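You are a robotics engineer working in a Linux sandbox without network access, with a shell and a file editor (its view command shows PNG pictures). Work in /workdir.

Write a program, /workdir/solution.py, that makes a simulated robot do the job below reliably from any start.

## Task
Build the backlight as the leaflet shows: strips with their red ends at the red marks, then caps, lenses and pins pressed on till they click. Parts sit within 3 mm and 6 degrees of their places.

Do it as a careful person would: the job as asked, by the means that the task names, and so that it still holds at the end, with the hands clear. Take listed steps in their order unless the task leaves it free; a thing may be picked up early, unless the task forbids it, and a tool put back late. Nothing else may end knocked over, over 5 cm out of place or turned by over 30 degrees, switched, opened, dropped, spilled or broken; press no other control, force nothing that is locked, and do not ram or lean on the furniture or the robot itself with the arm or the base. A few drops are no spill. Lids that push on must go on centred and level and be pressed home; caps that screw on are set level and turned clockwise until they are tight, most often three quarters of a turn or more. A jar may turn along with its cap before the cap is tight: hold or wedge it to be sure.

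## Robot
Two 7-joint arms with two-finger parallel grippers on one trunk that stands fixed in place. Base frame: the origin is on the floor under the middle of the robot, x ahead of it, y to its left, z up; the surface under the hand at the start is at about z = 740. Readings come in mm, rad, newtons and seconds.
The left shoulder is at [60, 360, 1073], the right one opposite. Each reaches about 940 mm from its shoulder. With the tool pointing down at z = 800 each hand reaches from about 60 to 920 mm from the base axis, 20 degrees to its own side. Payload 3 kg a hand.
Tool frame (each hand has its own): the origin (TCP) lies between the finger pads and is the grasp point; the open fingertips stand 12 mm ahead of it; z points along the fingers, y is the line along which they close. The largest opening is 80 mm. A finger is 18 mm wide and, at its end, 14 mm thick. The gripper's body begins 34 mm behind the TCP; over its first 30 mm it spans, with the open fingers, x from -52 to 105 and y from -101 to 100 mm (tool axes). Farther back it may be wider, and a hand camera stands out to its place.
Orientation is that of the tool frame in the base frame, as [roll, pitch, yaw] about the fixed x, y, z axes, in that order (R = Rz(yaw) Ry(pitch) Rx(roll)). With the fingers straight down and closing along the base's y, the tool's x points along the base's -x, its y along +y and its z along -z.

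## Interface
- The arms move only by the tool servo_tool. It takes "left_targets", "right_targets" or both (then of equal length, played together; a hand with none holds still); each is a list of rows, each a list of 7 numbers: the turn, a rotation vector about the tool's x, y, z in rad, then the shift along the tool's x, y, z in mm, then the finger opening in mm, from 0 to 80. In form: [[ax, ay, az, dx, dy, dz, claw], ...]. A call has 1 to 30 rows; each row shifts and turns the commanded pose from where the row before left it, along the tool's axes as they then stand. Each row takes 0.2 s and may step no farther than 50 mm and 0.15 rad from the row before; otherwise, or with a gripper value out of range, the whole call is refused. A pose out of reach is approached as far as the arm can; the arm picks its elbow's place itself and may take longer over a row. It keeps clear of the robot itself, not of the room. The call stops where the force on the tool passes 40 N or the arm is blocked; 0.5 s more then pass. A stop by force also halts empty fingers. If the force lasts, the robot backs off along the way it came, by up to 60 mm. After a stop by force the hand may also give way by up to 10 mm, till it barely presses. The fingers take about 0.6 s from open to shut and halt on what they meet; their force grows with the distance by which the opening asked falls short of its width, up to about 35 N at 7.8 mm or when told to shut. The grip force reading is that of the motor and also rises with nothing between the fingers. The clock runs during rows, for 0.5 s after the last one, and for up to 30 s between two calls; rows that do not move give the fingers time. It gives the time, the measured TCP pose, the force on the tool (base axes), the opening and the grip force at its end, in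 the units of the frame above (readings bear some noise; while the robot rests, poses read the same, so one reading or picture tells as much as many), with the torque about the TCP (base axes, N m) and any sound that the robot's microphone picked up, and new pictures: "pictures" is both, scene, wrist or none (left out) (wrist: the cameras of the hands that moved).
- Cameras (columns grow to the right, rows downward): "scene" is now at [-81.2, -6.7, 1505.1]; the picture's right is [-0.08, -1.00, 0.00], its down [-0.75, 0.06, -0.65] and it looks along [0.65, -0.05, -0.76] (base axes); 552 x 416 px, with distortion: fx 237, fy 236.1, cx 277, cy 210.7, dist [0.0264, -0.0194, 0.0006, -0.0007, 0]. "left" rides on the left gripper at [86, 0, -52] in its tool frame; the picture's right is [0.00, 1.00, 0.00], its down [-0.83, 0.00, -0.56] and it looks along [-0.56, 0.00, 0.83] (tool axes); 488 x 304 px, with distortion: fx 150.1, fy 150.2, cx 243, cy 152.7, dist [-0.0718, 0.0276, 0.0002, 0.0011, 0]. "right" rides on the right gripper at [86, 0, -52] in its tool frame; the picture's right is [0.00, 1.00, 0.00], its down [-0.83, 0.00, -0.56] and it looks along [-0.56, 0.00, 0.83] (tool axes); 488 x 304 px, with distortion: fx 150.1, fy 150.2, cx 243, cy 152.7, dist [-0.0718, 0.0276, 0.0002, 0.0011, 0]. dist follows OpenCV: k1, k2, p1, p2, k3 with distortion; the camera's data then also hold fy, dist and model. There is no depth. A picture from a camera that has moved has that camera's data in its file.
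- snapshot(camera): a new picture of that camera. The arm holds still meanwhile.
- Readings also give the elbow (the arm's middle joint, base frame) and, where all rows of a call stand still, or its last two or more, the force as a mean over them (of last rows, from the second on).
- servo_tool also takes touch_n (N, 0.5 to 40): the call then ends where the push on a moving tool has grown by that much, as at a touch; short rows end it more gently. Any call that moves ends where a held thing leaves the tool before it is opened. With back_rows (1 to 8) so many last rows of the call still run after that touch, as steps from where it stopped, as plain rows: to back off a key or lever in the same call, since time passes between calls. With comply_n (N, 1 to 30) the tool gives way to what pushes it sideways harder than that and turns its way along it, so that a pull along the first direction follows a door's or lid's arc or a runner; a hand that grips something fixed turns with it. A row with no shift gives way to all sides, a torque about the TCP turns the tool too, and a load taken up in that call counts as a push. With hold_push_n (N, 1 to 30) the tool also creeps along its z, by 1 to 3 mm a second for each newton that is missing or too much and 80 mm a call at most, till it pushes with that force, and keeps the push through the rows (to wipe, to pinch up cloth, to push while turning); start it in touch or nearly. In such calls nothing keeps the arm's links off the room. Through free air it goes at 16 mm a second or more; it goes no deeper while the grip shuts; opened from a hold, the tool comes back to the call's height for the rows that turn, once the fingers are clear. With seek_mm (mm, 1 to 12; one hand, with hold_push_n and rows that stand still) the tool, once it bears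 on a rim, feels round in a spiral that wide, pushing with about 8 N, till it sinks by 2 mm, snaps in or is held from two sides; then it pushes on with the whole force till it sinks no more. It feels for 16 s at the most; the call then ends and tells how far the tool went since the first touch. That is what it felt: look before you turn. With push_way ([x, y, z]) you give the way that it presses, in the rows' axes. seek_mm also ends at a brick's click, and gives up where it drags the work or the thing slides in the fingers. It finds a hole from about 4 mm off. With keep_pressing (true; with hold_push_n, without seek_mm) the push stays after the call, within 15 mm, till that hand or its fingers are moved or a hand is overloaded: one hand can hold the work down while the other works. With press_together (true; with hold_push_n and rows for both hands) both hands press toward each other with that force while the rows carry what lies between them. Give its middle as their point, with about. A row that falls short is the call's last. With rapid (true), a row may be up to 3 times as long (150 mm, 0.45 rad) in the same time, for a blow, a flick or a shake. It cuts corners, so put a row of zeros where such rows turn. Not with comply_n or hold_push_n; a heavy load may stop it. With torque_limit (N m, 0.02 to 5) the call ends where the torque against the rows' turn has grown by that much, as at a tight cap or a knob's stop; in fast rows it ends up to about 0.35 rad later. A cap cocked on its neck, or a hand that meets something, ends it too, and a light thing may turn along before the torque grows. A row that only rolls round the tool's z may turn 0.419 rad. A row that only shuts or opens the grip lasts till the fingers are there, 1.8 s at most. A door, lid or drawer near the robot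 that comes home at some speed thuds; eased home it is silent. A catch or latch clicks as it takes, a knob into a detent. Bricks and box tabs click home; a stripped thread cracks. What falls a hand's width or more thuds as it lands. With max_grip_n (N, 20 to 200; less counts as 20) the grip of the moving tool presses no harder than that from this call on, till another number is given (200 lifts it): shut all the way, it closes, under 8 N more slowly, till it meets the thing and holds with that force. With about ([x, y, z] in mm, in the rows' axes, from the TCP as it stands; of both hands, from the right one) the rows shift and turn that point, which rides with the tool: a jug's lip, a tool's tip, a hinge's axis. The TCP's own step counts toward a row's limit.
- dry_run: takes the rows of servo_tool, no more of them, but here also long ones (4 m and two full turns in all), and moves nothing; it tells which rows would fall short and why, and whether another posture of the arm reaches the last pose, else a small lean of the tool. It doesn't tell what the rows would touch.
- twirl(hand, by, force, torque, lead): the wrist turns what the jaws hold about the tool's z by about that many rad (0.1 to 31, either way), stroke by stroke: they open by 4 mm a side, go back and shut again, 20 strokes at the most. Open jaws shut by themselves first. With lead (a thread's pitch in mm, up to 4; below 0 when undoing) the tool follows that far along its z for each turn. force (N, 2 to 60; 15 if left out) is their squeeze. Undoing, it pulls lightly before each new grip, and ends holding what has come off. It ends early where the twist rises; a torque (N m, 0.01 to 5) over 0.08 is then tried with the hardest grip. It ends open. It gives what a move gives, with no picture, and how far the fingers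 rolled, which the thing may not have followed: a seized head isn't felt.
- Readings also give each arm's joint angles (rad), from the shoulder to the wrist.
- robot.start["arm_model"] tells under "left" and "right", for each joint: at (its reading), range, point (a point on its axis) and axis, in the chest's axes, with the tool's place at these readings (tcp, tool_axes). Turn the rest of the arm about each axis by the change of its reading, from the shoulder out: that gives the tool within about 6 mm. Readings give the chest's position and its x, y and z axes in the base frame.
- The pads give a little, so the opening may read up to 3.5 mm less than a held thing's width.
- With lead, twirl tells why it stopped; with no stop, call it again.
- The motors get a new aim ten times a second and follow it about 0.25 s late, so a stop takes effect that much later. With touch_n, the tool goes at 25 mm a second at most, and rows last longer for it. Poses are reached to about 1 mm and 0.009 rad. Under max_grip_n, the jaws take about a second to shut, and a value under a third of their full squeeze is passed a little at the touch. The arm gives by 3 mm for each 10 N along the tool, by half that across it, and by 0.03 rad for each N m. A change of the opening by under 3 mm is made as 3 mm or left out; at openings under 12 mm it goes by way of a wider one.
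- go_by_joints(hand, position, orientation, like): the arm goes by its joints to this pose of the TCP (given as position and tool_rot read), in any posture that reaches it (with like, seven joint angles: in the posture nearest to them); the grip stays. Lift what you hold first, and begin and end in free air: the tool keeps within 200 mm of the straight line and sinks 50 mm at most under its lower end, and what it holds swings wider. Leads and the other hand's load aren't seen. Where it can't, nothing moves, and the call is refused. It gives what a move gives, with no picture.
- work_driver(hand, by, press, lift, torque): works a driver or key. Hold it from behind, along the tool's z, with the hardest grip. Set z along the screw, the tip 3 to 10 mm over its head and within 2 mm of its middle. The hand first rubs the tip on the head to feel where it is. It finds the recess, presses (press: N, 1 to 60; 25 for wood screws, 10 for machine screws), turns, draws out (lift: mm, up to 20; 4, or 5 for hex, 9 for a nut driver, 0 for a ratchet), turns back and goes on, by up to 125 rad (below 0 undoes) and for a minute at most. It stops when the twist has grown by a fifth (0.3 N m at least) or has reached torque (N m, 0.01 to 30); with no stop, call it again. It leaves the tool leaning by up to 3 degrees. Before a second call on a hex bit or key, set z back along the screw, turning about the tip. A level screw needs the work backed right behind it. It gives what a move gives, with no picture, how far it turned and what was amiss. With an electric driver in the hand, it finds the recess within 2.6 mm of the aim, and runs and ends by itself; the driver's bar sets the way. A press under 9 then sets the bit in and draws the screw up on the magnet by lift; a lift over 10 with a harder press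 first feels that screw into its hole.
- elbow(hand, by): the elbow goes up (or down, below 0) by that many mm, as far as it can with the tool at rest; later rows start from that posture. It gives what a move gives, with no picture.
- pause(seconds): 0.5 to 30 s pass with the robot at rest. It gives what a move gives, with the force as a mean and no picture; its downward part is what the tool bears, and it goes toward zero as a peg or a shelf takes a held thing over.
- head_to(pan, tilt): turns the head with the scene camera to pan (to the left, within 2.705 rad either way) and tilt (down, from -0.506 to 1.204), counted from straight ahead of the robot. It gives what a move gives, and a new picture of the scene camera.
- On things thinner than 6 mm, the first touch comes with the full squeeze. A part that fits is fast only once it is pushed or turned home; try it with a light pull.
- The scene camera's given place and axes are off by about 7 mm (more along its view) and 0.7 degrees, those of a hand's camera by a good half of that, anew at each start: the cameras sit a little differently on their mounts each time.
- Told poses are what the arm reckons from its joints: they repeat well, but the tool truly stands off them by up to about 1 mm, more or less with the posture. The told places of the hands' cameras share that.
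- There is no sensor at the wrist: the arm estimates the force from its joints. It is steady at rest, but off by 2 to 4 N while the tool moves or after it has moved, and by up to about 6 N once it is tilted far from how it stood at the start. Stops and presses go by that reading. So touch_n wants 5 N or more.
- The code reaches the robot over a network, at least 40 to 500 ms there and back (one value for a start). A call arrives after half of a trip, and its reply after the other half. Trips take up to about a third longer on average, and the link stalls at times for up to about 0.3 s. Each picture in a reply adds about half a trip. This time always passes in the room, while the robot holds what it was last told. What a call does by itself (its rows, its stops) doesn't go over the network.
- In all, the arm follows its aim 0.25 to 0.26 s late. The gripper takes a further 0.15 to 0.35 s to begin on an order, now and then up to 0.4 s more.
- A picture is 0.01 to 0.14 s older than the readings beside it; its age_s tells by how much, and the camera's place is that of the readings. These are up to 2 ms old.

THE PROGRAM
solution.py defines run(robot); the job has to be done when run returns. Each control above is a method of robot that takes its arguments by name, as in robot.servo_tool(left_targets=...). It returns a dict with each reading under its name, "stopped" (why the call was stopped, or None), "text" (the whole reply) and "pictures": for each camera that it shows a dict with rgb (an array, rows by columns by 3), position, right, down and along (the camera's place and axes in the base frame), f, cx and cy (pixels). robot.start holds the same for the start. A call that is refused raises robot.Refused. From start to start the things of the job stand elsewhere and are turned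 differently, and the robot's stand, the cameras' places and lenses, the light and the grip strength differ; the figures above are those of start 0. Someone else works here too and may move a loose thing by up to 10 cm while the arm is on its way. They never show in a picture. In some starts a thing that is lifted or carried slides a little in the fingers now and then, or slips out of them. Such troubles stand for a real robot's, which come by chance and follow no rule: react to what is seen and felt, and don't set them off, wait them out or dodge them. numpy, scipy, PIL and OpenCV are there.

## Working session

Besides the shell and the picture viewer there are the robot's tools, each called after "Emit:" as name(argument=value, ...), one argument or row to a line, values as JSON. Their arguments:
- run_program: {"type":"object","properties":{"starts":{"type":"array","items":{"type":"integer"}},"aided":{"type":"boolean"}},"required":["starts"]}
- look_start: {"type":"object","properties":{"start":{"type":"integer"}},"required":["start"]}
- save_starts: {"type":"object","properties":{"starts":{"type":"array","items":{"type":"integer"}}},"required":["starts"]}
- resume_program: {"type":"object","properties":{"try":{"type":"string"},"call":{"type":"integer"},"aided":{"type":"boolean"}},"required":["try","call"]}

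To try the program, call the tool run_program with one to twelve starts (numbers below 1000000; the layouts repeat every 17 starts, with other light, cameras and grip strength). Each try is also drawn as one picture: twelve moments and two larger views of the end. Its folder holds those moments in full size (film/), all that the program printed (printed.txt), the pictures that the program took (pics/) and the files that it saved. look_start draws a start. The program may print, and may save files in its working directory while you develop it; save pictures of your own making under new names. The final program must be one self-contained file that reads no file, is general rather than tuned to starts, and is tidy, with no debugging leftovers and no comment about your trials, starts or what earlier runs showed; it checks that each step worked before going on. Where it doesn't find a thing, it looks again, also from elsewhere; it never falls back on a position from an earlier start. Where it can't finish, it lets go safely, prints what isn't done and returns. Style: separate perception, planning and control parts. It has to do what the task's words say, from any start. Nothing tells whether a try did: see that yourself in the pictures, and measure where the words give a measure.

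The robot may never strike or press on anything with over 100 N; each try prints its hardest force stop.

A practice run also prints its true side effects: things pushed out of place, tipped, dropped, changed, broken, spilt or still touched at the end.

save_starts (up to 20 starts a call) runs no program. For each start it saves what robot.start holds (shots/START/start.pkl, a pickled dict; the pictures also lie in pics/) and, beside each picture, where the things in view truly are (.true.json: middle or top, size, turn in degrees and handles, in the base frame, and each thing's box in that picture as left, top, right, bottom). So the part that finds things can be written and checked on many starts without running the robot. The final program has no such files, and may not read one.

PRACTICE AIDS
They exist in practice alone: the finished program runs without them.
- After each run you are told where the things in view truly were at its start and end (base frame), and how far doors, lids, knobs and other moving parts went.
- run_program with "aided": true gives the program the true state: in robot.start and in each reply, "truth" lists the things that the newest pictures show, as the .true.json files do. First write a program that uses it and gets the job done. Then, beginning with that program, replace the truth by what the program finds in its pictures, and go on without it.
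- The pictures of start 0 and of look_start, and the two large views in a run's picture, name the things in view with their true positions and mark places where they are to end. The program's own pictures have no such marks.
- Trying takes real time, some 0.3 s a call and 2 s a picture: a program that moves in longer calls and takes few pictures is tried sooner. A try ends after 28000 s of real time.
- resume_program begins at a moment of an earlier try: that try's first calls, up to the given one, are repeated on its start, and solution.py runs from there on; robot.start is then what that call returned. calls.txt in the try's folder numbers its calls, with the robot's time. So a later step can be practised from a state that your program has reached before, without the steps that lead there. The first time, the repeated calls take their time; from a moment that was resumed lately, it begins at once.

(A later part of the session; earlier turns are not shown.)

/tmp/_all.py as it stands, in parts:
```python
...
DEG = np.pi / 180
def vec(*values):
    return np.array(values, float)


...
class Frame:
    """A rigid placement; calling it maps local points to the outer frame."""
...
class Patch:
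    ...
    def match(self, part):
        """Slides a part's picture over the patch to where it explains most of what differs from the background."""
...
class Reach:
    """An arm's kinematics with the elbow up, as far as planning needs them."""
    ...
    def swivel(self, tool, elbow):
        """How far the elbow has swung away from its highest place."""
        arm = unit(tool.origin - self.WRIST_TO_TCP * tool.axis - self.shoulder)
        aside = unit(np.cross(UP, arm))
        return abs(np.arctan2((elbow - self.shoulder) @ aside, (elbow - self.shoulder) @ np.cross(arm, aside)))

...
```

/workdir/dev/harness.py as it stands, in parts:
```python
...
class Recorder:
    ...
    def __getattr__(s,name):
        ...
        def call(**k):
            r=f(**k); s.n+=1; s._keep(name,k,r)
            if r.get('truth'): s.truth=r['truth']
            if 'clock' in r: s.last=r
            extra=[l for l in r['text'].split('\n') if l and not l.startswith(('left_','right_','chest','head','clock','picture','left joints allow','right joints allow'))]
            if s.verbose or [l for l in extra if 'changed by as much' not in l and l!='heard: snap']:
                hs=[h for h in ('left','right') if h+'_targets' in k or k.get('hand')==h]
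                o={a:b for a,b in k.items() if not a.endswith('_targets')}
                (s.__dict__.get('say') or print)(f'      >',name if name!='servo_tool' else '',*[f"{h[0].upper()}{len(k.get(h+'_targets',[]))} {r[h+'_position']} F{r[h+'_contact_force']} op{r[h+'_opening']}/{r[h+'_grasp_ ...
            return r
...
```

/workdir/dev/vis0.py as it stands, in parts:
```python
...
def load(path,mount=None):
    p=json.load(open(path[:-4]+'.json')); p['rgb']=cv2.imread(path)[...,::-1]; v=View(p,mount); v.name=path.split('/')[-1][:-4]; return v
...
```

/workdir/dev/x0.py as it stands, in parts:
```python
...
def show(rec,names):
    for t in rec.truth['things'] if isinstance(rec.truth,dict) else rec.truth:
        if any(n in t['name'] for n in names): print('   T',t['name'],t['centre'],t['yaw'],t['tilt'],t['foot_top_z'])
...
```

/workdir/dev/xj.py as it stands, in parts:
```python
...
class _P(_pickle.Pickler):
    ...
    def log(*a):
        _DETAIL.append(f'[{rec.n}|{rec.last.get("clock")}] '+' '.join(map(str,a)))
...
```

```bash
cd /workdir; awk -F'[][|]' '$2>=290 && $2<=362' runs/013_start17/detail.txt | cut -c1-190
```

```text
[290|755.2]       > elbow R0 [885.2, -346.1, 806.5] F[-0.1, -0.4, 0.7] op20.5/0.1 {'hand': 'right', 'by': 300} right hand out of reach, approached as far as the arm can: row 1 | stops so far
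[291|761.6]       >  R28 [380.9, -519.8, 961.3] F[0.6, -0.9, 1.1] op20.5/0.0  stops so far: 2, the hardest at 40 N
[292|765.0]       >  L13 [669.2, 248.1, 801.1] F[-0.8, 2.4, -0.7] op25.1/0.1 {'pictures': 'wrist'} stops so far: 2, the hardest at 40 N
[292|765.0] INSPECT left pin[609.3 248.5 756.4] t0 y0 T pin d[-0.3 -1.5  3.6] t0 y75.0
[293|767.4]       > elbow L0 [669.7, 247.5, 801.5] F[-0.1, 2.5, -1.6] op25.1/0.1 {'hand': 'left', 'by': 300} left hand out of reach, approached as far as the arm can: row 1 | stops so far: 2
[294|769.6]       >  L7 [610.0, 248.7, 789.1] F[-0.7, 3.1, -0.9] op25.1/0.0 {'pictures': 'wrist'} stops so far: 2, the hardest at 40 N
[294|769.6]   examine 2 pin[609.5 248.3 756.6] t0 y0 q [0.97, 0.92] T pin d[-0.5 -1.3  3.4] t0 y75.0
[295|772.3]       >  L7 [609.1, 248.6, 767.8] F[0.8, 2.4, 0.7] op25.1/0.0 {'touch_n': 6} stops so far: 2, the hardest at 40 N
[295|772.3]   lower left (610,248,767.6 y-0 l0) over 0.2 xy [-0.4  0.3] yaw -0.09 F [0.8 2.4 0.7] 
[296|773.9]       >  L2 [609.1, 248.7, 767.9] F[0.9, 2.4, 0.9] op11.2/48.9  stops so far: 2, the hardest at 40 N
[296|773.9]   grip 11.2 [-0.4  0.  11.2] seating
[297|777.4]       >  L13 [516.2, -16.8, 788.6] F[-0.3, 3.7, -1.8] op11.2/49.2 {'pictures': 'wrist'} stops so far: 2, the hardest at 40 N
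[297|777.4]   chassis (array([564. , -31.9, 740.4]), 17.32)
[298|779.8]       >  L8 [516.7, -15.9, 772.7] F[0.7, 2.0, 0.1] op11.2/49.4 {'touch_n': 6} stops so far: 2, the hardest at 40 N | stopped in row 7 (left hand): TOUCH
[299|781.2]       >  L4 [516.6, -15.8, 772.6] F[1.2, 1.7, -0.7] op11.2/49.2 {'touch_n': 6} stops so far: 2, the hardest at 40 N | stopped in row 3 (left hand): TOUCH
[299|781.2]   lower left (517,-16,766.6 y60 l0) over 6.0 xy [-0.1 -0.3] yaw -0.04 F [ 1.2  1.7 -0.7] touch
[300|782.6]       >  L3 [516.7, -15.9, 771.9] F[-1.9, 2.6, 8.5] op11.2/49.2  stops so far: 2, the hardest at 40 N
[300|782.6]   bear 13 F[-1.9  2.6  8.5] over 5.3 xy [ 0.  -0.4]  
[301|783.8]       >  L2 [516.8, -15.9, 771.7] F[-2.7, 3.3, 11.3] op11.2/48.9  stops so far: 2, the hardest at 40 N
[301|783.8]   bear 13 F[-2.7  3.3 11.3] over 5.1 xy [ 0.1 -0.4]  
[302|785.0]       >  L2 [516.7, -15.9, 771.5] F[-1.6, 3.3, 12.9] op11.2/48.5  stops so far: 2, the hardest at 40 N
[302|785.0]   bear 13 F[-1.6  3.3 12.9] over 4.9 xy [ 0.  -0.4]  
[303|802.0]       >  L5 [516.5, -19.3, 771.9] F[3.7, 1.2, 6.7] op11.2/48.7 {'hold_push_n': 12, 'seek_mm': 3} the left tool went since the first touch: [-0.1, -3.4, 0.4] | stops so far: 2, th
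[303|802.0]   FEEL F[3.7 1.2 6.7] over 5.3 xy [-0.2 -3.8] 
[304|803.0]       >  L1 [516.5, -19.3, 771.9] F[3.8, 1.8, 6.8] op11.2/49.2  stops so far: 2, the hardest at 40 N
[305|804.5]       >  L4 [514.1, -15.2, 784.9] F[-0.7, 2.4, -0.9] op11.2/48.7 {'pictures': 'wrist'} stops so far: 2, the hardest at 40 N
[306|806.1]       >  L3 [514.1, -15.3, 784.9] F[-0.8, 2.4, -1.0] op11.2/49.0  stops so far: 2, the hardest at 40 N
[307|807.7]       >  L4 [516.5, -15.4, 788.5] F[-0.7, 3.0, -1.5] op11.2/49.2 {'pictures': 'wrist'} stops so far: 2, the hardest at 40 N
[307|807.7]   chassis (array([562.8, -34.2, 740.4]), 17.68)
[308|810.2]       >  L8 [515.3, -18.7, 772.8] F[0.1, 2.7, -0.1] op11.2/49.0 {'touch_n': 6} stops so far: 2, the hardest at 40 N | stopped in row 7 (left hand): TOUCH
[309|811.5]       >  L4 [515.3, -18.7, 773.0] F[-0.2, 3.3, 0.2] op11.2/48.8 {'touch_n': 6} stops so far: 2, the hardest at 40 N | stopped in row 3 (left hand): TOUCH
[309|811.5]   lower left (515,-18,766.6 y60 l0) over 6.4 xy [-0.1 -0.6] yaw -0.09 F [-0.2  3.3  0.2] touch
[310|812.9]       >  L3 [515.5, -18.5, 772.1] F[-1.5, 3.7, 8.1] op11.2/48.7  stops so far: 2, the hardest at 40 N
[310|812.9]   bear 13 F[-1.5  3.7  8.1] over 5.5 xy [ 0.1 -0.4]  
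[311|814.0]       >  L2 [515.6, -18.5, 771.7] F[-2.3, 4.4, 11.7] op11.2/49.0  stops so far: 2, the hardest at 40 N
[311|814.0]   bear 13 F[-2.3  4.4 11.7] over 5.1 xy [ 0.2 -0.4]  
[312|815.2]       >  L2 [515.6, -18.5, 771.6] F[-3.1, 5.1, 13.6] op11.2/49.5  stops so far: 2, the hardest at 40 N
[312|815.2]   bear 13 F[-3.1  5.1 13.6] over 5.0 xy [ 0.2 -0.4]  
[313|832.2]       >  L5 [515.5, -21.9, 771.9] F[3.8, 6.2, 6.2] op11.2/48.8 {'hold_push_n': 12, 'seek_mm': 3} the left tool went since the first touch: [-0.1, -3.3, 0.3] | stops so far: 2, th
[313|832.2]   FEEL F[3.8 6.2 6.2] over 5.3 xy [ 0.1 -3.8] 
[314|833.2]       >  L1 [515.5, -21.9, 771.9] F[4.0, 6.1, 5.9] op11.2/49.3  stops so far: 2, the hardest at 40 N
[314|833.2] !! Trying again: the pin did not click.
[315|835.2]       >  L6 [512.7, -22.1, 813.3] F[-0.5, 2.4, -2.0] op11.2/49.2  stops so far: 2, the hardest at 40 N
[316|836.2]       >  L1 [512.7, -22.1, 813.3] F[-0.6, 2.4, -1.9] op11.2/48.9  stops so far: 2, the hardest at 40 N
[317|840.1]       >  L15 [709.6, 482.5, 945.1] F[-1.0, 3.1, -0.8] op11.2/49.4 {'pictures': 'wrist'} stops so far: 2, the hardest at 40 N
[318|843.1]       >  L10 [680.5, 182.2, 944.3] F[0.4, 1.9, -0.1] op11.2/48.8 {'pictures': 'wrist'} stops so far: 2, the hardest at 40 N
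[319|845.9]       >  L9 [440.4, 182.7, 944.5] F[0.4, 2.9, -0.7] op11.2/49.3 {'pictures': 'wrist'} stops so far: 2, the hardest at 40 N
[320|848.9]       >  L10 [449.9, 482.2, 946.0] F[-0.8, 1.6, -1.6] op11.2/48.8 {'pictures': 'wrist'} stops so far: 2, the hardest at 40 N
[321|851.3]       >  L7 [380.0, 520.2, 961.8] F[-1.4, 1.4, -0.3] op11.2/49.1  stops so far: 2, the hardest at 40 N
[322|854.3]       >  R11 [710.7, -409.2, 944.6] F[0.8, -0.3, 1.1] op30.4/0.1 {'pictures': 'wrist'} stops so far: 2, the hardest at 40 N
[323|857.3]       >  R10 [682.9, -109.1, 944.1] F[-1.0, -1.1, 2.0] op30.4/0.0 {'pictures': 'wrist'} stops so far: 2, the hardest at 40 N
[324|858.9]       >  R3 [682.9, -109.5, 943.9] F[-0.6, -1.5, 2.2] op30.4/0.0  stops so far: 2, the hardest at 40 N
[325|860.5]       >  R4 [680.1, -108.0, 945.0] F[-0.1, -2.1, 0.5] op30.4/0.1 {'pictures': 'wrist'} stops so far: 2, the hardest at 40 N
[326|863.3]       >  R9 [439.7, -108.8, 945.7] F[0.1, -2.6, 0.0] op30.4/0.0 {'pictures': 'wrist'} stops so far: 2, the hardest at 40 N
[327|866.3]       >  R10 [450.2, -409.0, 945.5] F[0.2, -1.9, 1.2] op30.4/0.0 {'pictures': 'wrist'} stops so far: 2, the hardest at 40 N
[327|866.3] SURVEY 740.4 {'cha': (562, -37, 18), 'lea': (864, -52, 6), 'hol': (678, 273, -1), 'boa': (712, -412, 163), 'rac': (673, -272, 0)} strips 0 {'cap': 0, 'lens': 0, 'pin': 3}
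[327|866.3] ADVANCE pin
[328|877.1]       >  R7 [380.3, -520.4, 962.1] F[0.2, -0.1, 0.7] op30.4/0.1  stops so far: 2, the hardest at 40 N
[329|880.7]       >  L14 [668.6, 249.9, 797.2] F[-0.3, 3.7, -0.5] op11.2/48.7 {'pictures': 'wrist'} stops so far: 2, the hardest at 40 N
[330|883.5]       >  L8 [608.5, 250.5, 790.3] F[-0.8, 2.3, -0.4] op11.2/49.4  stops so far: 2, the hardest at 40 N
[331|885.9]       >  L8 [608.3, 250.3, 768.0] F[-1.2, 2.3, 3.6] op11.2/48.6 {'touch_n': 6} stops so far: 2, the hardest at 40 N
[331|885.9]   lower left (608,250,767.6 y0 l0) over 0.4 xy [-0.1  0.4] yaw 0.26 F [-1.2  2.3  3.6] 
[332|887.3]       >  L1 [608.3, 250.2, 766.7] F[-0.7, 2.9, 0.9] op25.1/0.1  stops so far: 2, the hardest at 40 N
[333|889.1]       >  L5 [608.1, 250.2, 797.1] F[-1.0, 4.6, -2.2] op25.1/0.0  stops so far: 2, the hardest at 40 N
[333|889.1] SET DOWN
[333|889.1] ADVANCE pin
[334|892.7]       >  L13 [380.0, 518.5, 961.5] F[-0.1, 2.1, -1.1] op25.1/0.0  stops so far: 2, the hardest at 40 N
[335|896.1]       >  R13 [644.2, -223.8, 811.0] F[-0.2, 0.0, 1.1] op30.4/0.1 {'pictures': 'wrist'} stops so far: 2, the hardest at 40 N
[335|896.1] INSPECT right gone T lens d[-79.5 105.3  -9. ] t0 y131.0
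[335|896.1] ADVANCE pin
[336|898.7]       >  R6 [643.8, -318.8, 810.6] F[-0.9, -0.1, 0.2] op30.4/0.1 {'pictures': 'wrist'} stops so far: 2, the hardest at 40 N
[336|898.7] INSPECT right gone T lens d[-78.5 200.   -9. ] t0 y131.0
[336|898.7] ADVANCE pin
[337|902.3]       >  R11 [380.4, -520.0, 961.4] F[-1.0, -2.5, -0.8] op30.4/0.1  stops so far: 2, the hardest at 40 N
[338|905.7]       >  L13 [669.0, 249.7, 799.7] F[-1.4, 1.8, -0.5] op25.1/0.1 {'pictures': 'wrist'} stops so far: 2, the hardest at 40 N
[338|905.7] INSPECT left pin[608.8 251.  756.4] t0 y0 T pin d[-0.8 -1.   3.6] t0 y75.0
[339|908.9]       >  L7 [608.6, 250.8, 789.4] F[-2.0, 1.4, 0.2] op25.1/0.1 {'pictures': 'wrist'} stops so far: 2, the hardest at 40 N
[339|908.9]   examine 2 pin[609.  250.9 756.7] t0 y0 q [0.96, 0.93] T pin d[-1.  -0.9  3.3] t0 y75.0
[340|911.6]       >  L7 [609.5, 250.5, 767.6] F[-1.7, 4.1, -0.3] op25.1/0.0 {'touch_n': 6} stops so far: 2, the hardest at 40 N
[340|911.6]   lower left (609,251,767.7 y-0 l0) over -0.1 xy [ 0.5 -0.4] yaw 0.03 F [-1.7  4.1 -0.3] 
[341|913.2]       >  L2 [609.5, 250.5, 767.7] F[-1.8, 3.9, -0.1] op11.6/48.5  stops so far: 2, the hardest at 40 N
[341|913.2]   grip 11.6 [ 0.5  0.  10.9] seating
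[342|916.7]       >  L13 [514.7, -21.1, 787.0] F[0.5, 2.6, 0.0] op11.6/48.9 {'pictures': 'wrist'} stops so far: 2, the hardest at 40 N
[342|916.7]   chassis (array([562.4, -37. , 740.4]), 17.89)
[343|919.0]       >  L7 [515.9, -20.6, 772.5] F[-0.3, 3.1, 0.5] op11.6/49.1 {'touch_n': 6} stops so far: 2, the hardest at 40 N | stopped in row 6 (left hand): TOUCH
[344|920.4]       >  L4 [515.7, -20.6, 772.7] F[-0.7, 2.9, 0.6] op11.2/48.7 {'touch_n': 6} stops so far: 2, the hardest at 40 N | stopped in row 3 (left hand): TOUCH
[344|920.4]   lower left (515,-20,766.3 y60 l0) over 6.4 xy [ 0.3 -0.3] yaw -0.21 F [-0.7  2.9  0.6] touch
[345|921.8]       >  L3 [515.8, -20.7, 771.9] F[-1.4, 2.6, 8.6] op11.2/49.1  stops so far: 2, the hardest at 40 N
[345|921.8]   bear 13 F[-1.4  2.6  8.6] over 5.6 xy [ 0.4 -0.4]  
[346|923.0]       >  L2 [515.8, -20.7, 771.6] F[-2.3, 3.3, 11.5] op11.6/49.0  stops so far: 2, the hardest at 40 N
[346|923.0]   bear 13 F[-2.3  3.3 11.5] over 5.3 xy [ 0.4 -0.4]  
[347|924.2]       >  L2 [515.8, -20.7, 771.4] F[-3.2, 4.0, 13.8] op11.6/48.9  stops so far: 2, the hardest at 40 N
[347|924.2]   bear 13 F[-3.2  4.  13.8] over 5.1 xy [ 0.4 -0.4]  
[348|941.2]       >  L5 [512.5, -20.5, 771.6] F[2.7, -2.4, 8.5] op11.2/49.0 {'hold_push_n': 12, 'seek_mm': 3} the left tool went since the first touch: [-3.6, 0.0, 0.2] | stops so far: 2, th
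[348|941.2]   FEEL F[ 2.7 -2.4  8.5] over 5.3 xy [-2.9 -0.2] 
[349|942.2]       >  L1 [512.5, -20.5, 771.6] F[2.5, -2.3, 8.9] op11.2/49.0  stops so far: 2, the hardest at 40 N
[350|943.8]       >  L4 [513.4, -17.9, 783.1] F[-0.7, 2.3, -0.4] op11.2/48.8 {'pictures': 'wrist'} stops so far: 2, the hardest at 40 N
[351|945.3]       >  L3 [513.5, -17.9, 783.1] F[-0.7, 2.3, -0.4] op11.2/48.6  stops so far: 2, the hardest at 40 N
[352|946.9]       >  L4 [516.0, -20.1, 788.4] F[-0.7, 3.2, -1.3] op11.2/49.1 {'pictures': 'wrist'} stops so far: 2, the hardest at 40 N
[352|946.9]   chassis (array([559. , -37. , 740.6]), 17.52)
[353|949.4]       >  L8 [512.0, -20.4, 772.5] F[0.9, 3.8, -1.1] op11.2/49.6 {'touch_n': 6} stops so far: 2, the hardest at 40 N | stopped in row 7 (left hand): TOUCH
[354|950.8]       >  L4 [512.0, -20.4, 772.6] F[0.7, 3.8, -0.4] op11.2/48.5 {'touch_n': 6} stops so far: 2, the hardest at 40 N | stopped in row 3 (left hand): TOUCH
[354|950.8]   lower left (512,-20,766.6 y60 l0) over 6.0 xy [-0.1 -0.4] yaw 0.02 F [ 0.7  3.8 -0.4] touch
[355|952.1]       >  L3 [512.2, -20.2, 771.5] F[-0.5, 4.5, 9.0] op11.2/49.6  stops so far: 2, the hardest at 40 N
[355|952.1]   bear 13 F[-0.5  4.5  9. ] over 4.9 xy [ 0.1 -0.2]  
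[356|953.3]       >  L2 [512.2, -20.2, 771.4] F[-1.1, 4.9, 11.2] op11.2/49.2  stops so far: 2, the hardest at 40 N
[356|953.3]   bear 13 F[-1.1  4.9 11.2] over 4.8 xy [ 0.1 -0.2]  
[357|954.5]       >  L2 [512.2, -20.2, 771.3] F[-1.8, 3.4, 12.9] op11.2/49.1  stops so far: 2, the hardest at 40 N
[357|954.5]   bear 13 F[-1.8  3.4 12.9] over 4.7 xy [ 0.1 -0.2]  
[358|971.5]       >  L5 [508.8, -20.7, 771.7] F[0.3, -0.7, 7.3] op11.2/48.6 {'hold_push_n': 12, 'seek_mm': 3} the left tool went since the first touch: [-3.3, -0.8, 0.3] | stops so far: 2, t
[358|971.5]   FEEL F[ 0.3 -0.7  7.3] over 5.1 xy [-3.3 -0.7] 
[359|972.5]       >  L1 [508.8, -20.7, 771.7] F[0.1, -1.3, 7.3] op11.2/49.0  stops so far: 2, the hardest at 40 N
[359|972.5] !! Trying again: the pin did not click.
[360|974.5]       >  L6 [508.5, -17.9, 811.6] F[0.4, 1.0, -1.7] op11.2/48.8  stops so far: 2, the hardest at 40 N
[361|975.5]       >  L1 [508.6, -17.9, 811.6] F[0.4, 1.0, -1.7] op11.2/48.9  stops so far: 2, the hardest at 40 N
[362|979.2]       >  L14 [756.4, 343.9, 944.2] F[0.1, 3.0, -2.2] op11.2/49.0 {'pictures': 'wrist'} stops so far: 2, the hardest at 40 N
```

```bash
cd /workdir && sed -i "s/'picture','left joints allow'/'picture','stops so far','left joints allow'/" dev/harness.py && cat > dev/show.sh <<'E'
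#!/bin/bash
# show.sh run from to [all]
awk -F'[][|]' -v a=$2 -v b=$3 '$2>=a && $2<=b' /workdir/runs/$1/detail.txt | sed 's/stops so far: [0-9]*, the hardest at [0-9]* N//; s/array//g; s/  */ /g' | if [ -z "$4" ]; then grep -v '^\[[0-9|.]*\] >'; else cat; fi | cut -c1-${W:-170}
E
chmod +x dev/show.sh; cat > dev/seats.py <<'E'
import sys,re,glob
def events(run):
    kind=None; ev=None; grip=None
    for l in open(run+'/detail.txt'):
        m=re.match(r'\[(\d+)\|([\d.]+)\] +(.*)',l)
        if not m: continue
        n,t=int(m[1]),m[3]
        if t.startswith('ADVANCE'): kind=t.split()[1]
        if t.startswith('grip'): grip=t
        if t.startswith('lower'):
            if ev and ev['steps']: yield ev
            g=re.match(r'lower (\w+) \((\S+) y(\S+) l(\S+)\) over (\S+)',t); ev=dict(n=n,kind=kind,side=g[1][0],at=g[2],yaw=g[3],lean=g[4],over=float(g[5]),steps=[],grip=grip,click=False)
        if t.startswith(('bear','FEEL')):
            g=re.search(r'F\[(.*?)\] over (\S+)',t); F=[float(x) for x in g[1].split()]
            ev['steps'].append(('S' if t[0]=='F' else '')+f"{F[2]:.0f}/{(F[0]**2+F[1]**2)**.5:.0f}@{g[2]}"+('!' if 'CLICK' in t else '')+('#' if 'force' in t else ''))
            ev['click']|='CLICK' in t
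        if t.startswith('ease CLICK'): ev['steps'].append('e!'); ev['click']=True
    if ev and ev['steps']: yield ev
if __name__=='__main__':
    for run in sorted(glob.glob(f'/workdir/runs/{sys.argv[1]}*')):
        for e in events(run):
            if eval(sys.argv[2]): print(run[-2:],e['n'],e['kind'],e['side'],e['at'].rsplit(',',1)[0],'y'+e['yaw'],'l'+e['lean'],e['over'],*e['steps'])
E
python3 dev/seats.py 013 "e['kind']=='pin'"
```

```text
17 266 pin l 611,-51 y0 l0 3.7 9/7@3.6 11/4@3.0 12/4@2.9 S-1/1@0.7!
17 299 pin l 517,-16 y60 l0 6.0 8/3@5.3 11/4@5.1 13/4@4.9 S7/4@5.3
17 309 pin l 515,-18 y60 l0 6.4 8/4@5.5 12/5@5.1 14/6@5.0 S6/7@5.3
17 344 pin l 515,-20 y60 l0 6.4 9/3@5.6 12/4@5.3 14/5@5.1 S8/4@5.3
17 354 pin l 512,-20 y60 l0 6.0 9/5@4.9 11/5@4.8 13/4@4.7 S7/1@5.1
17 389 pin l 509,-20 y60 l0 5.9 9/5@5.5 11/5@5.4 13/6@5.2 S6/7@5.5
17 399 pin l 508,-23 y60 l0 6.5 10/3@5.7 11/4@5.6 12/3@5.4 S7/6@5.5
17 435 pin l 508,-26 y60 l0 6.0 9/6@5.6 11/3@5.3 13/4@5.2 S7/1@5.2
17 445 pin l 505,-26 y60 l0 6.0 8/2@5.3 12/4@5.1 13/3@4.9 S9/6@5.2
18 435 pin l 560,-74 y0 l0 5.9 10/4@4.9 10/3@4.8 12/2@4.6 S7/6@3.5 15/5@-0.0!
18 461 pin l 470,-35 y-165 l0 6.1 12/2@6.1 12/1@6.1 14/2@6.1 S10/5@4.7
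18 471 pin l 472,-34 y-165 l0 6.0 12/3@6.0 12/1@6.0 14/2@6.0 S-1/2@6.5
18 503 pin l 472,-34 y-165 l0 5.5 10/4@5.1 13/5@5.0 12/1@5.0 S10/5@4.9
18 513 pin l 470,-35 y-165 l0 5.4 10/2@5.0 12/1@4.8 12/1@4.8 S9/3@4.7
19 301 pin l 726,26 y15 l0 5.7 8/3@5.2 11/1@4.4 11/2@4.3 S8/6@3.3 17/6@2.4 22/6@-0.3!
19 336 pin l 666,-53 y-90 l0 5.2 8/3@4.8 12/5@4.5 12/4@4.5 S7/4@3.6
19 346 pin l 663,-55 y-90 l0 5.3 9/3@5.1 11/3@4.6 12/3@4.6 S6/5@2.9 17/7@2.8 23/5@-0.3!
21 416 pin l 606,-91 y-90 l0 3.9 8/5@3.2 10/4@2.7 11/3@2.4 16/3@-0.2!
23 490 pin l 597,-53 y-15 l0 6.6 8/1@5.7 11/3@5.5 12/4@5.2 S9/5@5.4
23 500 pin l 596,-56 y-15 l0 6.1 9/8@5.6 10/5@5.3 12/5@5.1 S6/6@5.4
30 360 pin l 593,-43 y-90 l0 5.6 10/2@4.9 11/2@4.9 11/3@4.2 S8/4@3.0 14/5@0.5!
30 408 pin l 658,31 y-30 l0 5.2 12/6@5.1 11/4@5.1 13/4@5.0 S9/3@4.7
30 418 pin l 654,31 y-30 l0 6.0 9/4@5.4 11/4@5.2 11/4@5.2 S9/4@3.7
30 457 pin l 627,50 y-15 l0 5.0 7/4@4.7 12/5@4.3 13/6@4.1 S9/3@2.7 23/5@2.2 24/4@-0.2!
31 382 pin l 658,20 y-165 l0 6.3 8/2@5.5 11/3@5.2 11/2@5.1 S8/6@3.7
31 392 pin l 656,18 y-165 l0 5.8 9/4@4.8 11/2@4.6 11/2@4.6 S10/3@3.1 2/2@0.4!#
31 419 pin l 751,-27 y-60 l0 5.7 9/5@5.3 10/2@5.2 12/3@5.0 S8/7@4.8
31 429 pin l 748,-27 y-60 l0 5.3 10/3@5.1 11/4@4.9 12/3@4.8 S9/5@4.3
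31 458 pin l 749,-27 y15 l0 4.9 9/5@4.8 11/4@4.7 12/3@4.5 S5/5@4.3
31 468 pin l 748,-29 y15 l0 5.4 8/4@5.2 10/3@5.0 13/4@4.6 S6/7@4.5
```

```bash
cd /workdir && python3 dev/seats.py 013 "e['kind']!='pin' and not e['click']"; python3 - <<'E'
import sys; sys.path.insert(0,'dev')
from seats import *
for run in sorted(glob.glob('/workdir/runs/013*')):
    E=list(events(run)); print(run[-2:],end=' ')
    for k in ('cap','lens'):
        print(k,[max(int(s.lstrip('S').split('/')[0]) for s in e['steps'] if s!='e!') for e in E if e['kind']==k and e['click']],'feel',sum(any(s[0]=='S' for s in e['steps']) for e in E if e['kind']==k),end=' ')
    print()
E
```

```text
17 226 lens l 487,-58 y-135 l0 -0.1 10/3@-0.4 24/9@-0.4 30/8@-0.5 34/7@-1.0 37/8@-1.0 2/2@-1.3#
18 214 lens l 507,-51 y45 l0 1.1 10/4@1.0 22/6@0.9 30/8@0.6 36/9@0.3 36/7@0.3 15/5@-0.6#
18 223 lens l 508,-51 y45 l0 -0.4 9/3@-0.7 24/8@-0.8 29/9@-1.1 33/7@-1.6 37/7@-1.6 6/3@-1.5#
18 267 lens l 433,-67 y-150 l20 1.2 14/5@1.2 21/4@0.3 33/7@0.1 35/6@-0.0 37/5@-0.1 0/0@-1.1#
18 276 lens l 435,-68 y-150 l20 -1.3 12/2@-2.0 22/6@-2.8 32/6@-3.0 36/5@-3.0 39/6@-3.1 6/1@-2.4#
20 152 cap l 665,214 y75 l0 1.2 11/2@1.0 21/7@0.9 24/7@-2.4 33/8@-2.4 37/7@-2.4 5/1@-2.3#
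20 161 cap l 665,214 y75 l0 -1.3 7/5@-2.1 22/9@-2.3 30/8@-2.3 36/11@-2.4 36/8@-2.4 4/0@-2.3#
20 199 cap l 665,213 y75 l0 5.9 2/4@1.0 20/6@0.8 25/5@-2.1 33/5@-3.5 35/6@-3.6 4/1@-3.3#
20 208 cap l 665,212 y75 l0 -1.5 4/3@-3.2 22/10@-3.4 29/10@-3.5 34/10@-3.5 2/2@-3.2# 3/2@-3.4#
20 247 cap l 668,213 y75 l0 6.0 11/5@5.5 2/1@0.8 19/4@0.6 25/3@-2.8 34/6@-2.9 38/6@-2.9 4/0@-2.8#
20 257 cap l 667,213 y75 l0 1.8 2/1@-2.5 19/6@-3.4 29/7@-3.5 35/8@-3.5 37/9@-3.5 2/2@-3.1#
23 195 lens l 667,11 y45 l0 -0.2 8/5@-0.4 20/9@-0.5 29/11@-0.6 33/11@-0.7 35/9@-1.3 0/2@-1.0#
23 215 lens l 596,49 y45 l0 0.7 10/3@0.5 22/7@0.5 29/8@-0.7 34/8@-1.0 37/6@-1.0 12/6@-0.7#
23 224 lens l 597,49 y45 l0 -0.6 9/2@-0.9 21/4@-1.0 32/9@-1.0 35/9@-1.1 36/6@-1.1 2/2@-1.0#
23 332 lens l 529,83 y-225 l0 1.4 12/4@1.4 20/4@0.3 28/4@-1.6 36/8@-1.7 36/5@-1.7 3/2@-1.5#
23 341 lens l 529,83 y-225 l0 -0.9 9/2@-1.5 26/8@-1.7 32/8@-1.7 36/6@-1.8 2/2@-1.1# 3/0@-1.3#
24 74 cap r 649,-168 y0 l0 6.3 3/2@1.6 17/4@0.3 25/6@-2.4 33/8@-2.4 36/6@-2.4 5/3@-2.2#
24 83 cap r 649,-169 y0 l0 -1.0 6/1@-2.5 22/7@-2.7 31/9@-2.7 35/7@-2.7 37/6@-2.7 3/2@-2.7#
24 114 cap r 650,-169 y0 l0 5.7 2/4@1.1 15/6@-0.5 25/8@-2.8 34/9@-2.8 35/7@-2.8 5/4@-2.5#
24 123 cap r 651,-170 y0 l0 -1.6 7/0@-2.1 21/5@-2.3 31/8@-2.3 34/8@-2.3 10/6@-2.2# 32/12@-2.4
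24 236 cap r 399,-203 y180 l20 5.1 1/2@1.1 2/0@-2.5# 1/1@-2.6# 6/1@-2.4# 6/2@-2.5# 8/2@-2.8#
24 245 cap r 401,-203 y180 l20 1.8 5/2@-2.1 32/8@-2.5 32/5@-2.5 7/3@-2.1# 5/2@-2.2# 4/2@-2.4#
24 300 cap r 404,-204 y180 l20 6.3 3/2@1.2 19/4@-2.4 34/6@-3.0 37/5@-3.1 6/1@-2.4# 7/0@-2.6#
24 309 cap r 405,-205 y180 l20 -0.8 12/2@-2.5 25/4@-2.9 36/6@-3.1 8/2@-2.6# 6/1@-2.5# 3/1@-2.4#
24 347 cap r 405,-204 y180 l20 6.7 4/2@2.5 22/4@0.1 2/1@-1.5# 2/1@-1.8# 1/1@-2.0# 1/1@-1.6#
24 356 cap r 407,-205 y180 l20 2.3 4/2@-2.2 30/7@-2.7 34/7@-2.7 36/6@-2.7 1/1@-2.2# 5/1@-2.5#
24 388 cap r 409,-205 y180 l20 1.2 14/5@0.5 2/2@-2.0# 2/1@-2.0# 4/2@-2.1# 6/3@-2.2# 6/3@-2.0#
24 398 cap r 412,-206 y180 l20 2.1 6/2@-2.2 29/6@-2.6 36/7@-2.6 35/4@-2.6 3/2@-2.2# 4/1@-2.3#
24 436 cap r 413,-208 y180 l20 5.2 1/2@0.6 22/3@-3.3 35/6@-3.4 39/5@-3.4 38/5@-3.4 2/0@-2.9#
24 445 cap r 414,-208 y180 l20 2.0 6/2@-2.7 28/5@-3.1 35/7@-3.1 38/6@-3.2 38/6@-3.2 3/1@-2.7#
28 153 lens r 634,-150 y180 l0 2.3 9/3@2.3 20/5@1.2 28/6@0.9 36/8@0.7 38/10@0.3 2/0@0.4#
30 195 lens l 683,69 y30 l0 0.1 10/4@0.0 21/8@0.0 30/9@-0.2 34/8@-1.1 35/6@-1.5 3/1@-1.5#
17 cap [14, 31, 19, 28, 23, 21] feel 1 lens [36, 27, 30, 18, 34, 20, 31, 28, 33] feel 0 
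18 cap [29, 30, 18, 32, 24, 22] feel 0 lens [29, 33, 34, 34, 27, 37, 20, 33, 37] feel 0 
19 cap [25, 15, 25, 27, 19, 28] feel 0 lens [28, 6, 34, 27, 25, 26, 25, 26, 25] feel 0 
20 cap [20, 19, 23, 29, 24, 33] feel 0 lens [29, 27, 26, 29, 30, 29, 29, 26] feel 0 
21 cap [19, 21, 18, 27, 16, 29] feel 0 lens [16, 21, 34, 18, 27, 20, 18, 18, 18] feel 0 
22 cap [31, 18, 17, 27, 21, 25] feel 0 lens [19, 28, 32] feel 0 
23 cap [18, 24, 21, 18, 22, 24] feel 0 lens [33, 20, 34, 26, 27, 34, 21, 21, 30] feel 0 
24 cap [16, 17, 28, 22, 20] feel 0 lens [] feel 0 
26 cap [-1, 25, 18, 30, 22, 25] feel 0 lens [12, 33, 31] feel 1 
28 cap [16, 1, 20, 27, 30, 23] feel 1 lens [34, 21, 9] feel 0 
30 cap [23, 16, 26, 19, 28, 26] feel 0 lens [20, 27, 34, 6, 20, 26, 18, 32, 29] feel 0 
31 cap [20, 23, 24, 28, 22, -2] feel 0 lens [36, 30, 35, 28, 32, 19, 35, 35, 16] feel 0 
```

```bash
cd /workdir && dev/show.sh 013_start24 0 50; echo; dev/show.sh 013_start24 140 226 | grep -v bear
```

```text
[0|0.0] !! layout 7
[10|26.1] SURVEY 740.0 {'cha': (532, -153, 174), 'lea': (852, -28, 0), 'hol': (669, 201, -2), 'boa': (670, -502, 177), 'rac': (720, -376, 179)} strips 3 {'cap': 6, 'lens'
[12|50.5] lower right (560,40,752.0 y39 l0) over 0.8 xy [-0.2 -0.5] yaw 0.33 F [-0.7 -0.2 1.4] touch
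[24|83.4] SURVEY 740.8 {'cha': (531, -157, 174), 'lea': (852, -32, 0), 'hol': (669, 195, -2), 'boa': (671, -498, 178), 'rac': (719, -375, 179)} strips 1 {'cap': 6, 'lens'
[24|83.4] ADVANCE None
[27|124.4] lower right (717,-424,768.2 y-1 l0) over -0.2 xy [ 0.5 -0.1] yaw -0.15 F [-2.2 -1.9 1.4] 
[28|125.8] grip 18.9 [0.5 0. 7.3] seating
[29|131.9] in hand (([-0.2, 0.1, -0.2]), ([ 0.4, -0.1, -0. ]))
[29|131.9] chassis (([ 532.1, -156.3, 740.8]), 174.16)
[30|133.4] in hand (([-0.1, -0. , 0. ]), ([ 0.1, 0.1, -0. ]))
[30|133.4] chassis (([ 532.4, -156.4, 740.8]), 174.0)
[32|136.7] lower right (538,-97,761.3 y174 l0) over -0.5 xy [0.4 0.2] yaw -0.33 F [-2.6 -0.5 4.8] 
[35|142.8] chassis (([ 532.1, -156.1, 740.7]), 174.06)
[35|142.8] LAID
[35|142.8] ADVANCE None
[35|142.8] !! Trying again: no strip that can be taken is in sight.
[47|173.3] SURVEY 740.8 {'cha': (531, -156, 174), 'lea': (852, -32, 0), 'hol': (669, 195, -2), 'boa': (671, -499, -2), 'rac': (722, -374, 179)} strips 2 {'cap': 6, 'lens'
[47|173.3] ADVANCE None
[49|193.7] lower right (719,-324,768.4 y-1 l0) over -0.4 xy [0.1 0.1] yaw -0.15 F [-0.9 -0.5 0.9] 
[50|194.9] grip 18.9 [0.1 0. 7.1] seating

[144|399.2] SURVEY 740.8 {'cha': (533, -158, 174), 'lea': (852, -32, 0), 'hol': (668, 195, -2), 'boa': (671, -498, -3), 'rac': (719, -374, 179)} strips 0 {'cap': 5, 'lens
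[144|399.2] ADVANCE cap
[147|422.6] lower right (720,-600,755.6 y0 l0) over -1.1 xy [0.6 0. ] yaw -0.15 F [-1.7 -0.2 0.1] 
[149|425.5] SET DOWN
[149|425.5] ADVANCE cap
[150|428.0] INSPECT right cap[ 656.1 -525.3 758.3] t0 y0 T cap d[-0.1 -1.7 -1.3] t0 y124.0
[151|430.5] examine 2 cap[ 655.9 -525.3 758. ] t0 y0 q [0.93, 0.86] T cap d[ 0.1 -1.7 -1. ] t0 y124.0
[152|433.0] lower right (656,-525,767.5 y0 l0) over -0.4 xy [ 0.2 -0.1] yaw 0.03 F [-0.9 -0.2 0.9] 
[153|434.4] grip 11.2 [0.2 0. 9.1] seating
[154|437.7] chassis (([ 533.5, -157.1, 740.5]), 173.73)
[156|441.1] lower right (651,-170,768.1 y0 l0) over 1.2 xy [0.2 0. ] yaw 0.09 F [-2.6 -1.9 4.5] 
[161|447.1] SEATED 4
[161|447.1] ADVANCE cap
[162|451.0] INSPECT right cap[ 526.9 -569.1 746.3] t0 y0 T cap d[ 0.1 -0.9 -1.3] t0 y-66.0
[163|454.0] examine 2 cap[ 526.7 -569.2 746. ] t0 y0 q [0.94, 0.9] T cap d[ 0.3 -0.8 -1. ] t0 y-66.0
[164|456.6] lower right (527,-569,755.5 y-0 l0) over 0.1 xy [-0.1 0.3] yaw -0.21 F [-0.7 -0.9 1. ] 
[165|457.9] grip 11.0 [-0.1 0. 9.6] seating
[166|462.0] chassis (([ 533.8, -157.3, 740.3]), 173.74)
[168|465.0] lower right (658,-111,768.4 y0 l0) over 6.7 xy [-0.2 -0.1] yaw 0.21 F [-1.3 0. 0.7] touch
[173|472.0] SEATED 5
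[173|472.0] ADVANCE cap
[174|476.0] INSPECT right cap[ 775.2 -503.3 746.3] t0 y0 T cap d[ 0.8 -0.7 -1.3] t0 y76.0
[175|479.1] examine 2 cap[ 775.5 -503.3 746.4] t0 y0 q [0.94, 0.91] T cap d[ 0.5 -0.7 -1.4] t0 y76.0
[176|481.4] lower right (776,-503,755.9 y75 l0) over -0.1 xy [-0. 0.7] yaw -0.42 F [0. 0.7 0.5] 
[177|482.6] grip 11.0 [0.7 0. 9.4] seating
[178|486.6] chassis (([ 534. , -157.2, 740.8]), 173.64)
[180|489.9] lower right (645,-230,768.7 y-15 l0) over 6.2 xy [-0.4 -0.2] yaw -0.27 F [-0.8 0.6 -0.7] touch
[186|497.6] SEATED 6
[186|497.6] ADVANCE cap
[187|501.2] INSPECT right cap[ 650.5 -582. 746.3] t0 y0 T cap d[-0.5 -1. -1.3] t0 y-80.0
[188|505.8] examine 2 cap[ 650.3 -582.1 745.8] t0 y0 q [0.94, 0.87] T cap d[-0.3 -0.9 -0.8] t0 y-80.0
[189|508.0] lower right (649,-584,756.6 y60 l10) over 0.8 xy [0.5 0.3] yaw 0.01 F [-1.2 -1.8 1.2] 
[190|509.4] grip 10.6 [ 0.6 0. 11.7] seating
[191|513.9] chassis (([ 535.6, -157.8, 740.6]), 173.74)
[193|517.3] lower right (409,-84,770.7 y165 l10) over 1.2 xy [ 0.2 -0.1] yaw 0.12 F [-1.3 -0.5 0.2] touch
[198|523.3] SEATED 7
[198|523.3] ADVANCE cap
[199|527.7] INSPECT right gone T cap d[-15. -74. -1.3] t0 y-108.0
[199|527.7] ADVANCE cap
[200|530.4] INSPECT right cap[ 638.7 -640. 746.3] t0 y0 T cap d[-0.7 -2. -1.3] t0 y-141.0
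[201|534.0] examine 2 cap[ 638.6 -640.2 745.9] t0 y0 q [0.93, 0.86] T cap d[-0.6 -1.8 -0.9] t0 y-141.0
[202|536.5] lower right (639,-642,756.7 y90 l10) over 1.0 xy [0.5 0.1] yaw -0.05 F [-1.2 0.7 1.8] 
[203|537.8] grip 11.0 [ 0.2 0. 12. ] seating
[204|542.5] chassis (([ 535.8, -157.5, 740.6]), 173.83)
[206|546.0] lower right (403,-142,771.0 y195 l10) over 1.1 xy [-0.2 0.3] yaw -0.2 F [-1.4 -0.3 1.3] touch
[212|553.0] SEATED 8
[212|553.0] ADVANCE cap
[212|553.0] !! Trying again: no loose cap is in sight.
```

```bash
cd /workdir && dev/show.sh 013_start30 186 222; echo; dev/show.sh 013_start30 195 205 all | grep '>' | cut -c1-330; grep -c elbow runs/013*/detail.txt | tr '\n' ' '; grep -h '> elbow' runs/013*/detail.txt | grep -vc 'out of reach'
```

```text
[186|482.4] bear 38 F[-8.8 4.1 33.6] over -1.1 xy [ 0.2 -0.6] CLICK 
[189|486.6] SEATED 12
[189|486.6] ADVANCE lens
[190|489.9] INSPECT left lens[655. 270.6 756.4] t0 y0 T lens d[47. 0.4 -0.4] t0 y-90.0
[191|493.1] examine 2 lens[654.9 270.7 756.3] t0 y0 q [0.99, 0.97] T lens d[47.1 0.3 -0.3] t0 y-90.0
[192|495.6] lower left (655,271,765.8 y-15 l0) over 0.4 xy [0.6 0.4] yaw -0.1 F [-1.6 0.1 2.1] 
[193|496.9] grip 16.4 [0.5 0. 9.9] seating
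[194|499.8] chassis (([619.8, -8.6, 740.6]), -92.16)
[195|502.0] lower left (683,69,767.6 y30 l0) over 0.1 xy [-0.2 0.1] yaw 0.11 F [-0.8 -0.5 2.8] 
[196|503.2] bear 13 F[-3.9 1.3 10. ] over 0.0 xy [0.1 0.1] 
[197|504.6] bear 25 F[-7.2 3.4 21. ] over 0.0 xy [ 0.1 -0. ] 
[198|505.9] bear 33 F[-8.4 3.1 29.6] over -0.2 xy [ 0.2 -0. ] 
[199|507.1] bear 37 F[-7.2 3.1 33.6] over -1.1 xy [-0. -0.] 
[200|508.1] bear 38 F[-5.4 3.1 34.8] over -1.5 xy [-0.1 -0. ] 
[201|509.4] bear 46 F[-1.2 0.7 3.1] over -1.5 xy [0.7 0.2] stopped in row 3 (left hand): the force on the tool passed its limit at 41 N (the readings are from after the s
[205|514.3] chassis None
[205|514.3] !! Trying again: the chassis is not where it was.
[218|544.5] SURVEY 740.3 {'cha': (625, -5, -93), 'lea': (868, 24, 8), 'hol': (679, 270, 0), 'boa': (668, -406, 0), 'rac': (674, -272, 0)} strips 0 {'cap': 0, 'lens': 5, '
[218|544.5] ADVANCE lens

[201|509.4] > L3 [683.9, 69.5, 766.1] F[-1.2, 0.7, 3.1] op16.4/43.8 | stopped in row 3 (left hand): the force on the tool passed its limit at 41 N (the readings are from 
[202|510.2] > L1 [683.9, 69.5, 766.1] F[-2.2, 1.1, 4.5] op16.4/44.3 
[203|511.6] > L4 [683.1, 69.5, 786.8] F[-1.5, 0.3, -3.8] op16.4/44.4 {'pictures': 'wrist'} 
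[204|512.9] > L3 [683.1, 69.5, 786.9] F[-1.4, 0.3, -3.7] op16.4/43.9 
[205|514.3] > L4 [683.2, 68.9, 790.0] F[-1.5, 0.5, -4.3] op16.4/44.1 {'pictures': 'wrist'} 
runs/013_start17/detail.txt:5 runs/013_start18/detail.txt:8 runs/013_start19/detail.txt:8 runs/013_start20/detail.txt:10 runs/013_start21/detail.txt:10 runs/013_start22/detail.txt:6 runs/013_start23/detail.txt:5 runs/013_start24/detail.txt:17 runs/013_start26/detail.txt:3 runs/013_start28/detail.txt:6 runs/013_start30/detail.txt:29 runs/013_start31/detail.txt:12 0
```

```bash
cd /workdir && cat > dev/q.py <<'E'
import pickle,glob,sys,numpy as np
def raw(run): return pickle.load(open(glob.glob(f'/workdir/runs/{run}/log.pkl')[0],'rb'))
def heard(q): return [l for l in q['text'].split('\n') if 'heard' in l]
E
python3 - <<'E'
import sys; sys.path.insert(0,'dev')
from q import *
for run,a,b,h in (('013_start30',194,208,'left'),('013_start17',225,240,'left'),('013_start23',194,204,'left'),('013_start28',152,162,'right')):
    L=raw(run); print(run)
    for i in range(a,b):
        n,k,q=L[i]; print(' ',i,q[h+'_position'][2],q[h+'_contact_force'],q[h+'_opening'],heard(q),(q['stopped'] or '')[:50])
E
```

```text
013_start30
  194 789.0 [-1.3, 0.8, 1.3] 16.4 [] 
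  195 767.7 [-0.8, -0.5, 2.8] 16.4 ['heard: snap'] 
  196 767.6 [-3.9, 1.3, 10.0] 16.4 [] 
  197 767.6 [-7.2, 3.4, 21.0] 16.4 [] 
  198 767.4 [-8.4, 3.1, 29.6] 16.4 [] 
  199 766.5 [-7.2, 3.1, 33.6] 16.4 [] 
  200 766.1 [-5.4, 3.1, 34.8] 16.4 [] 
  201 766.1 [-1.2, 0.7, 3.1] 16.4 [] stopped in row 3 (left hand): the force on the too
  202 766.1 [-2.2, 1.1, 4.5] 16.4 [] 
  203 786.8 [-1.5, 0.3, -3.8] 16.4 [] 
  204 786.9 [-1.4, 0.3, -3.7] 16.4 [] 
  205 790.0 [-1.5, 0.5, -4.3] 16.4 [] 
  206 837.0 [-0.8, 0.4, 0.2] 16.4 ['heard: pop'] 
  207 836.3 [-0.8, 1.1, 0.4] 16.4 [] 
013_start17
  225 788.5 [0.1, 2.3, -0.5] 16.5 [] 
  226 767.7 [0.6, 2.5, -0.9] 16.5 ['heard: snap'] stopped in row 7 (left hand): the force on the too
  227 767.4 [-1.0, 3.3, 10.1] 16.5 [] 
  228 767.4 [-5.0, 7.5, 24.1] 16.5 [] 
  229 767.3 [-4.4, 6.4, 29.5] 16.5 [] 
  230 766.8 [-3.6, 5.5, 34.5] 16.5 [] 
  231 766.8 [-4.6, 6.3, 37.1] 16.5 [] 
  232 766.5 [-0.3, 2.2, 1.9] 16.8 [] stopped in row 2 (left hand): the force on the too
  233 766.5 [0.1, 2.3, 1.7] 16.8 [] 
  234 789.3 [0.9, 1.6, -1.4] 16.8 ['heard: pop'] 
  235 767.5 [-0.4, 0.8, 1.2] 16.8 [] stopped in row 7 (left hand): the force on the too
  236 767.2 [-1.3, 3.1, 11.2] 16.8 [] 
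  237 767.2 [-4.2, 4.5, 22.2] 16.8 [] 
  238 766.1 [-4.3, 3.8, 27.8] 16.8 ['heard: snap'] 
  239 766.2 [-1.1, 1.1, 3.1] 16.8 [] 
013_start23
  194 787.4 [-1.1, 0.0, 0.4] 16.7 [] 
  195 766.1 [-2.9, 0.4, -1.4] 16.7 ['heard: snap'] stopped in row 7 (left hand): the force on the too
  196 765.9 [-4.8, 2.5, 7.7] 16.7 [] 
  197 765.8 [-8.1, 3.4, 19.8] 16.7 [] 
  198 765.7 [-9.8, 5.4, 28.8] 16.7 [] 
  199 765.6 [-9.6, 6.1, 33.4] 16.7 [] 
  200 765.0 [-7.5, 4.2, 35.4] 16.9 [] 
  201 765.3 [-2.0, 0.6, 0.1] 16.9 [] stopped in row 3 (left hand): the force on the too
  202 765.3 [-2.4, 0.9, 1.3] 16.9 [] 
  203 787.0 [-1.3, 0.8, -0.2] 16.9 ['heard: pop'] 
013_start28
  152 789.4 [-1.9, 1.7, -1.1] 16.2 [] 
  153 769.1 [-1.6, 0.5, -0.9] 16.2 [] stopped in row 8 (right hand): the force on the to
  154 769.1 [-2.9, -1.3, 9.1] 16.2 [] 
  155 768.0 [-5.0, -1.6, 20.1] 16.2 [] 
  156 767.7 [-6.2, -1.5, 27.9] 16.2 [] 
  157 767.5 [-7.8, -3.1, 35.6] 16.2 [] 
  158 767.1 [-9.1, -3.6, 37.7] 16.2 [] 
  159 767.2 [-0.4, 0.2, 1.6] 16.2 [] stopped in row 2 (right hand): the force on the to
  160 767.2 [-1.2, 0.2, 2.6] 16.2 [] 
  161 787.6 [-0.4, 1.2, -1.0] 16.2 [] 
```

```bash
cd /workdir && python3 - <<'E'
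import sys; sys.path.insert(0,'dev')
from q import *
from lib import *
L=raw('013_start30'); st=pickle.load(open('shots/0/start.pkl','rb'))
c=0
for i,(n,k,q) in enumerate(L):
    if n=='elbow':
        h=k['hand']; R=Reach(st,h); c+=1
        def sw(q): return round(R.swivel(Frame(q[h+'_position'],Rotation.from_euler('xyz',q[h+'_tool_rot']).as_matrix()),vec(*q[h+'_elbow']))/DEG)
        p=L[i-1][2]
        if c%3==0: print(i,h,q[h+'_position'],sw(p),sw(q),p[h+'_elbow'],q[h+'_elbow'],round(q['clock']-p['clock'],1))
        last=q
print([l for l in last['text'].split('\n') if not l.startswith(('left_','right_','chest'))])
E
```

```text
221 left [731.9, 489.9, 784.3] 26 1 [373.0, 334.0, 1164.0] [366.1, 399.9, 1178.0] 1.9
345 left [407.4, 119.1, 756.3] 43 18 [189.0, 83.9, 1189.9] [250.9, 160.0, 1247.0] 1.7
354 left [608.5, 235.5, 800.7] 47 10 [204.2, 106.0, 1218.9] [265.8, 237.0, 1295.0] 2.6
373 left [682.6, 362.8, 802.2] 49 16 [304.2, 189.9, 1208.0] [311.8, 308.0, 1273.9] 2.5
385 left [604.3, 286.6, 801.3] 33 5 [220.1, 131.0, 1242.0] [273.0, 237.0, 1286.9] 1.8
400 left [606.4, 304.4, 796.9] 37 18 [297.8, 227.9, 1253.1] [299.1, 308.9, 1288.8] 1.6
428 left [756.9, 343.3, 944.9] 41 40 [345.1, 260.9, 1197.9] [345.1, 262.9, 1199.9] 1.8
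442 left [380.3, 519.0, 960.9] 37 23 [-63.1, 516.1, 1331.9] [-36.8, 452.0, 1371.0] 1.4
454 left [604.9, 247.4, 768.1] 29 18 [260.0, 188.2, 1265.9] [274.0, 231.1, 1283.1] 1.3
['clock: 1180.2', 'left hand out of reach, approached as far as the arm can: row 1', 'head pan, tilt: [-0.068, 0.815]', 'stops so far: 1, the hardest at 41 N']
```

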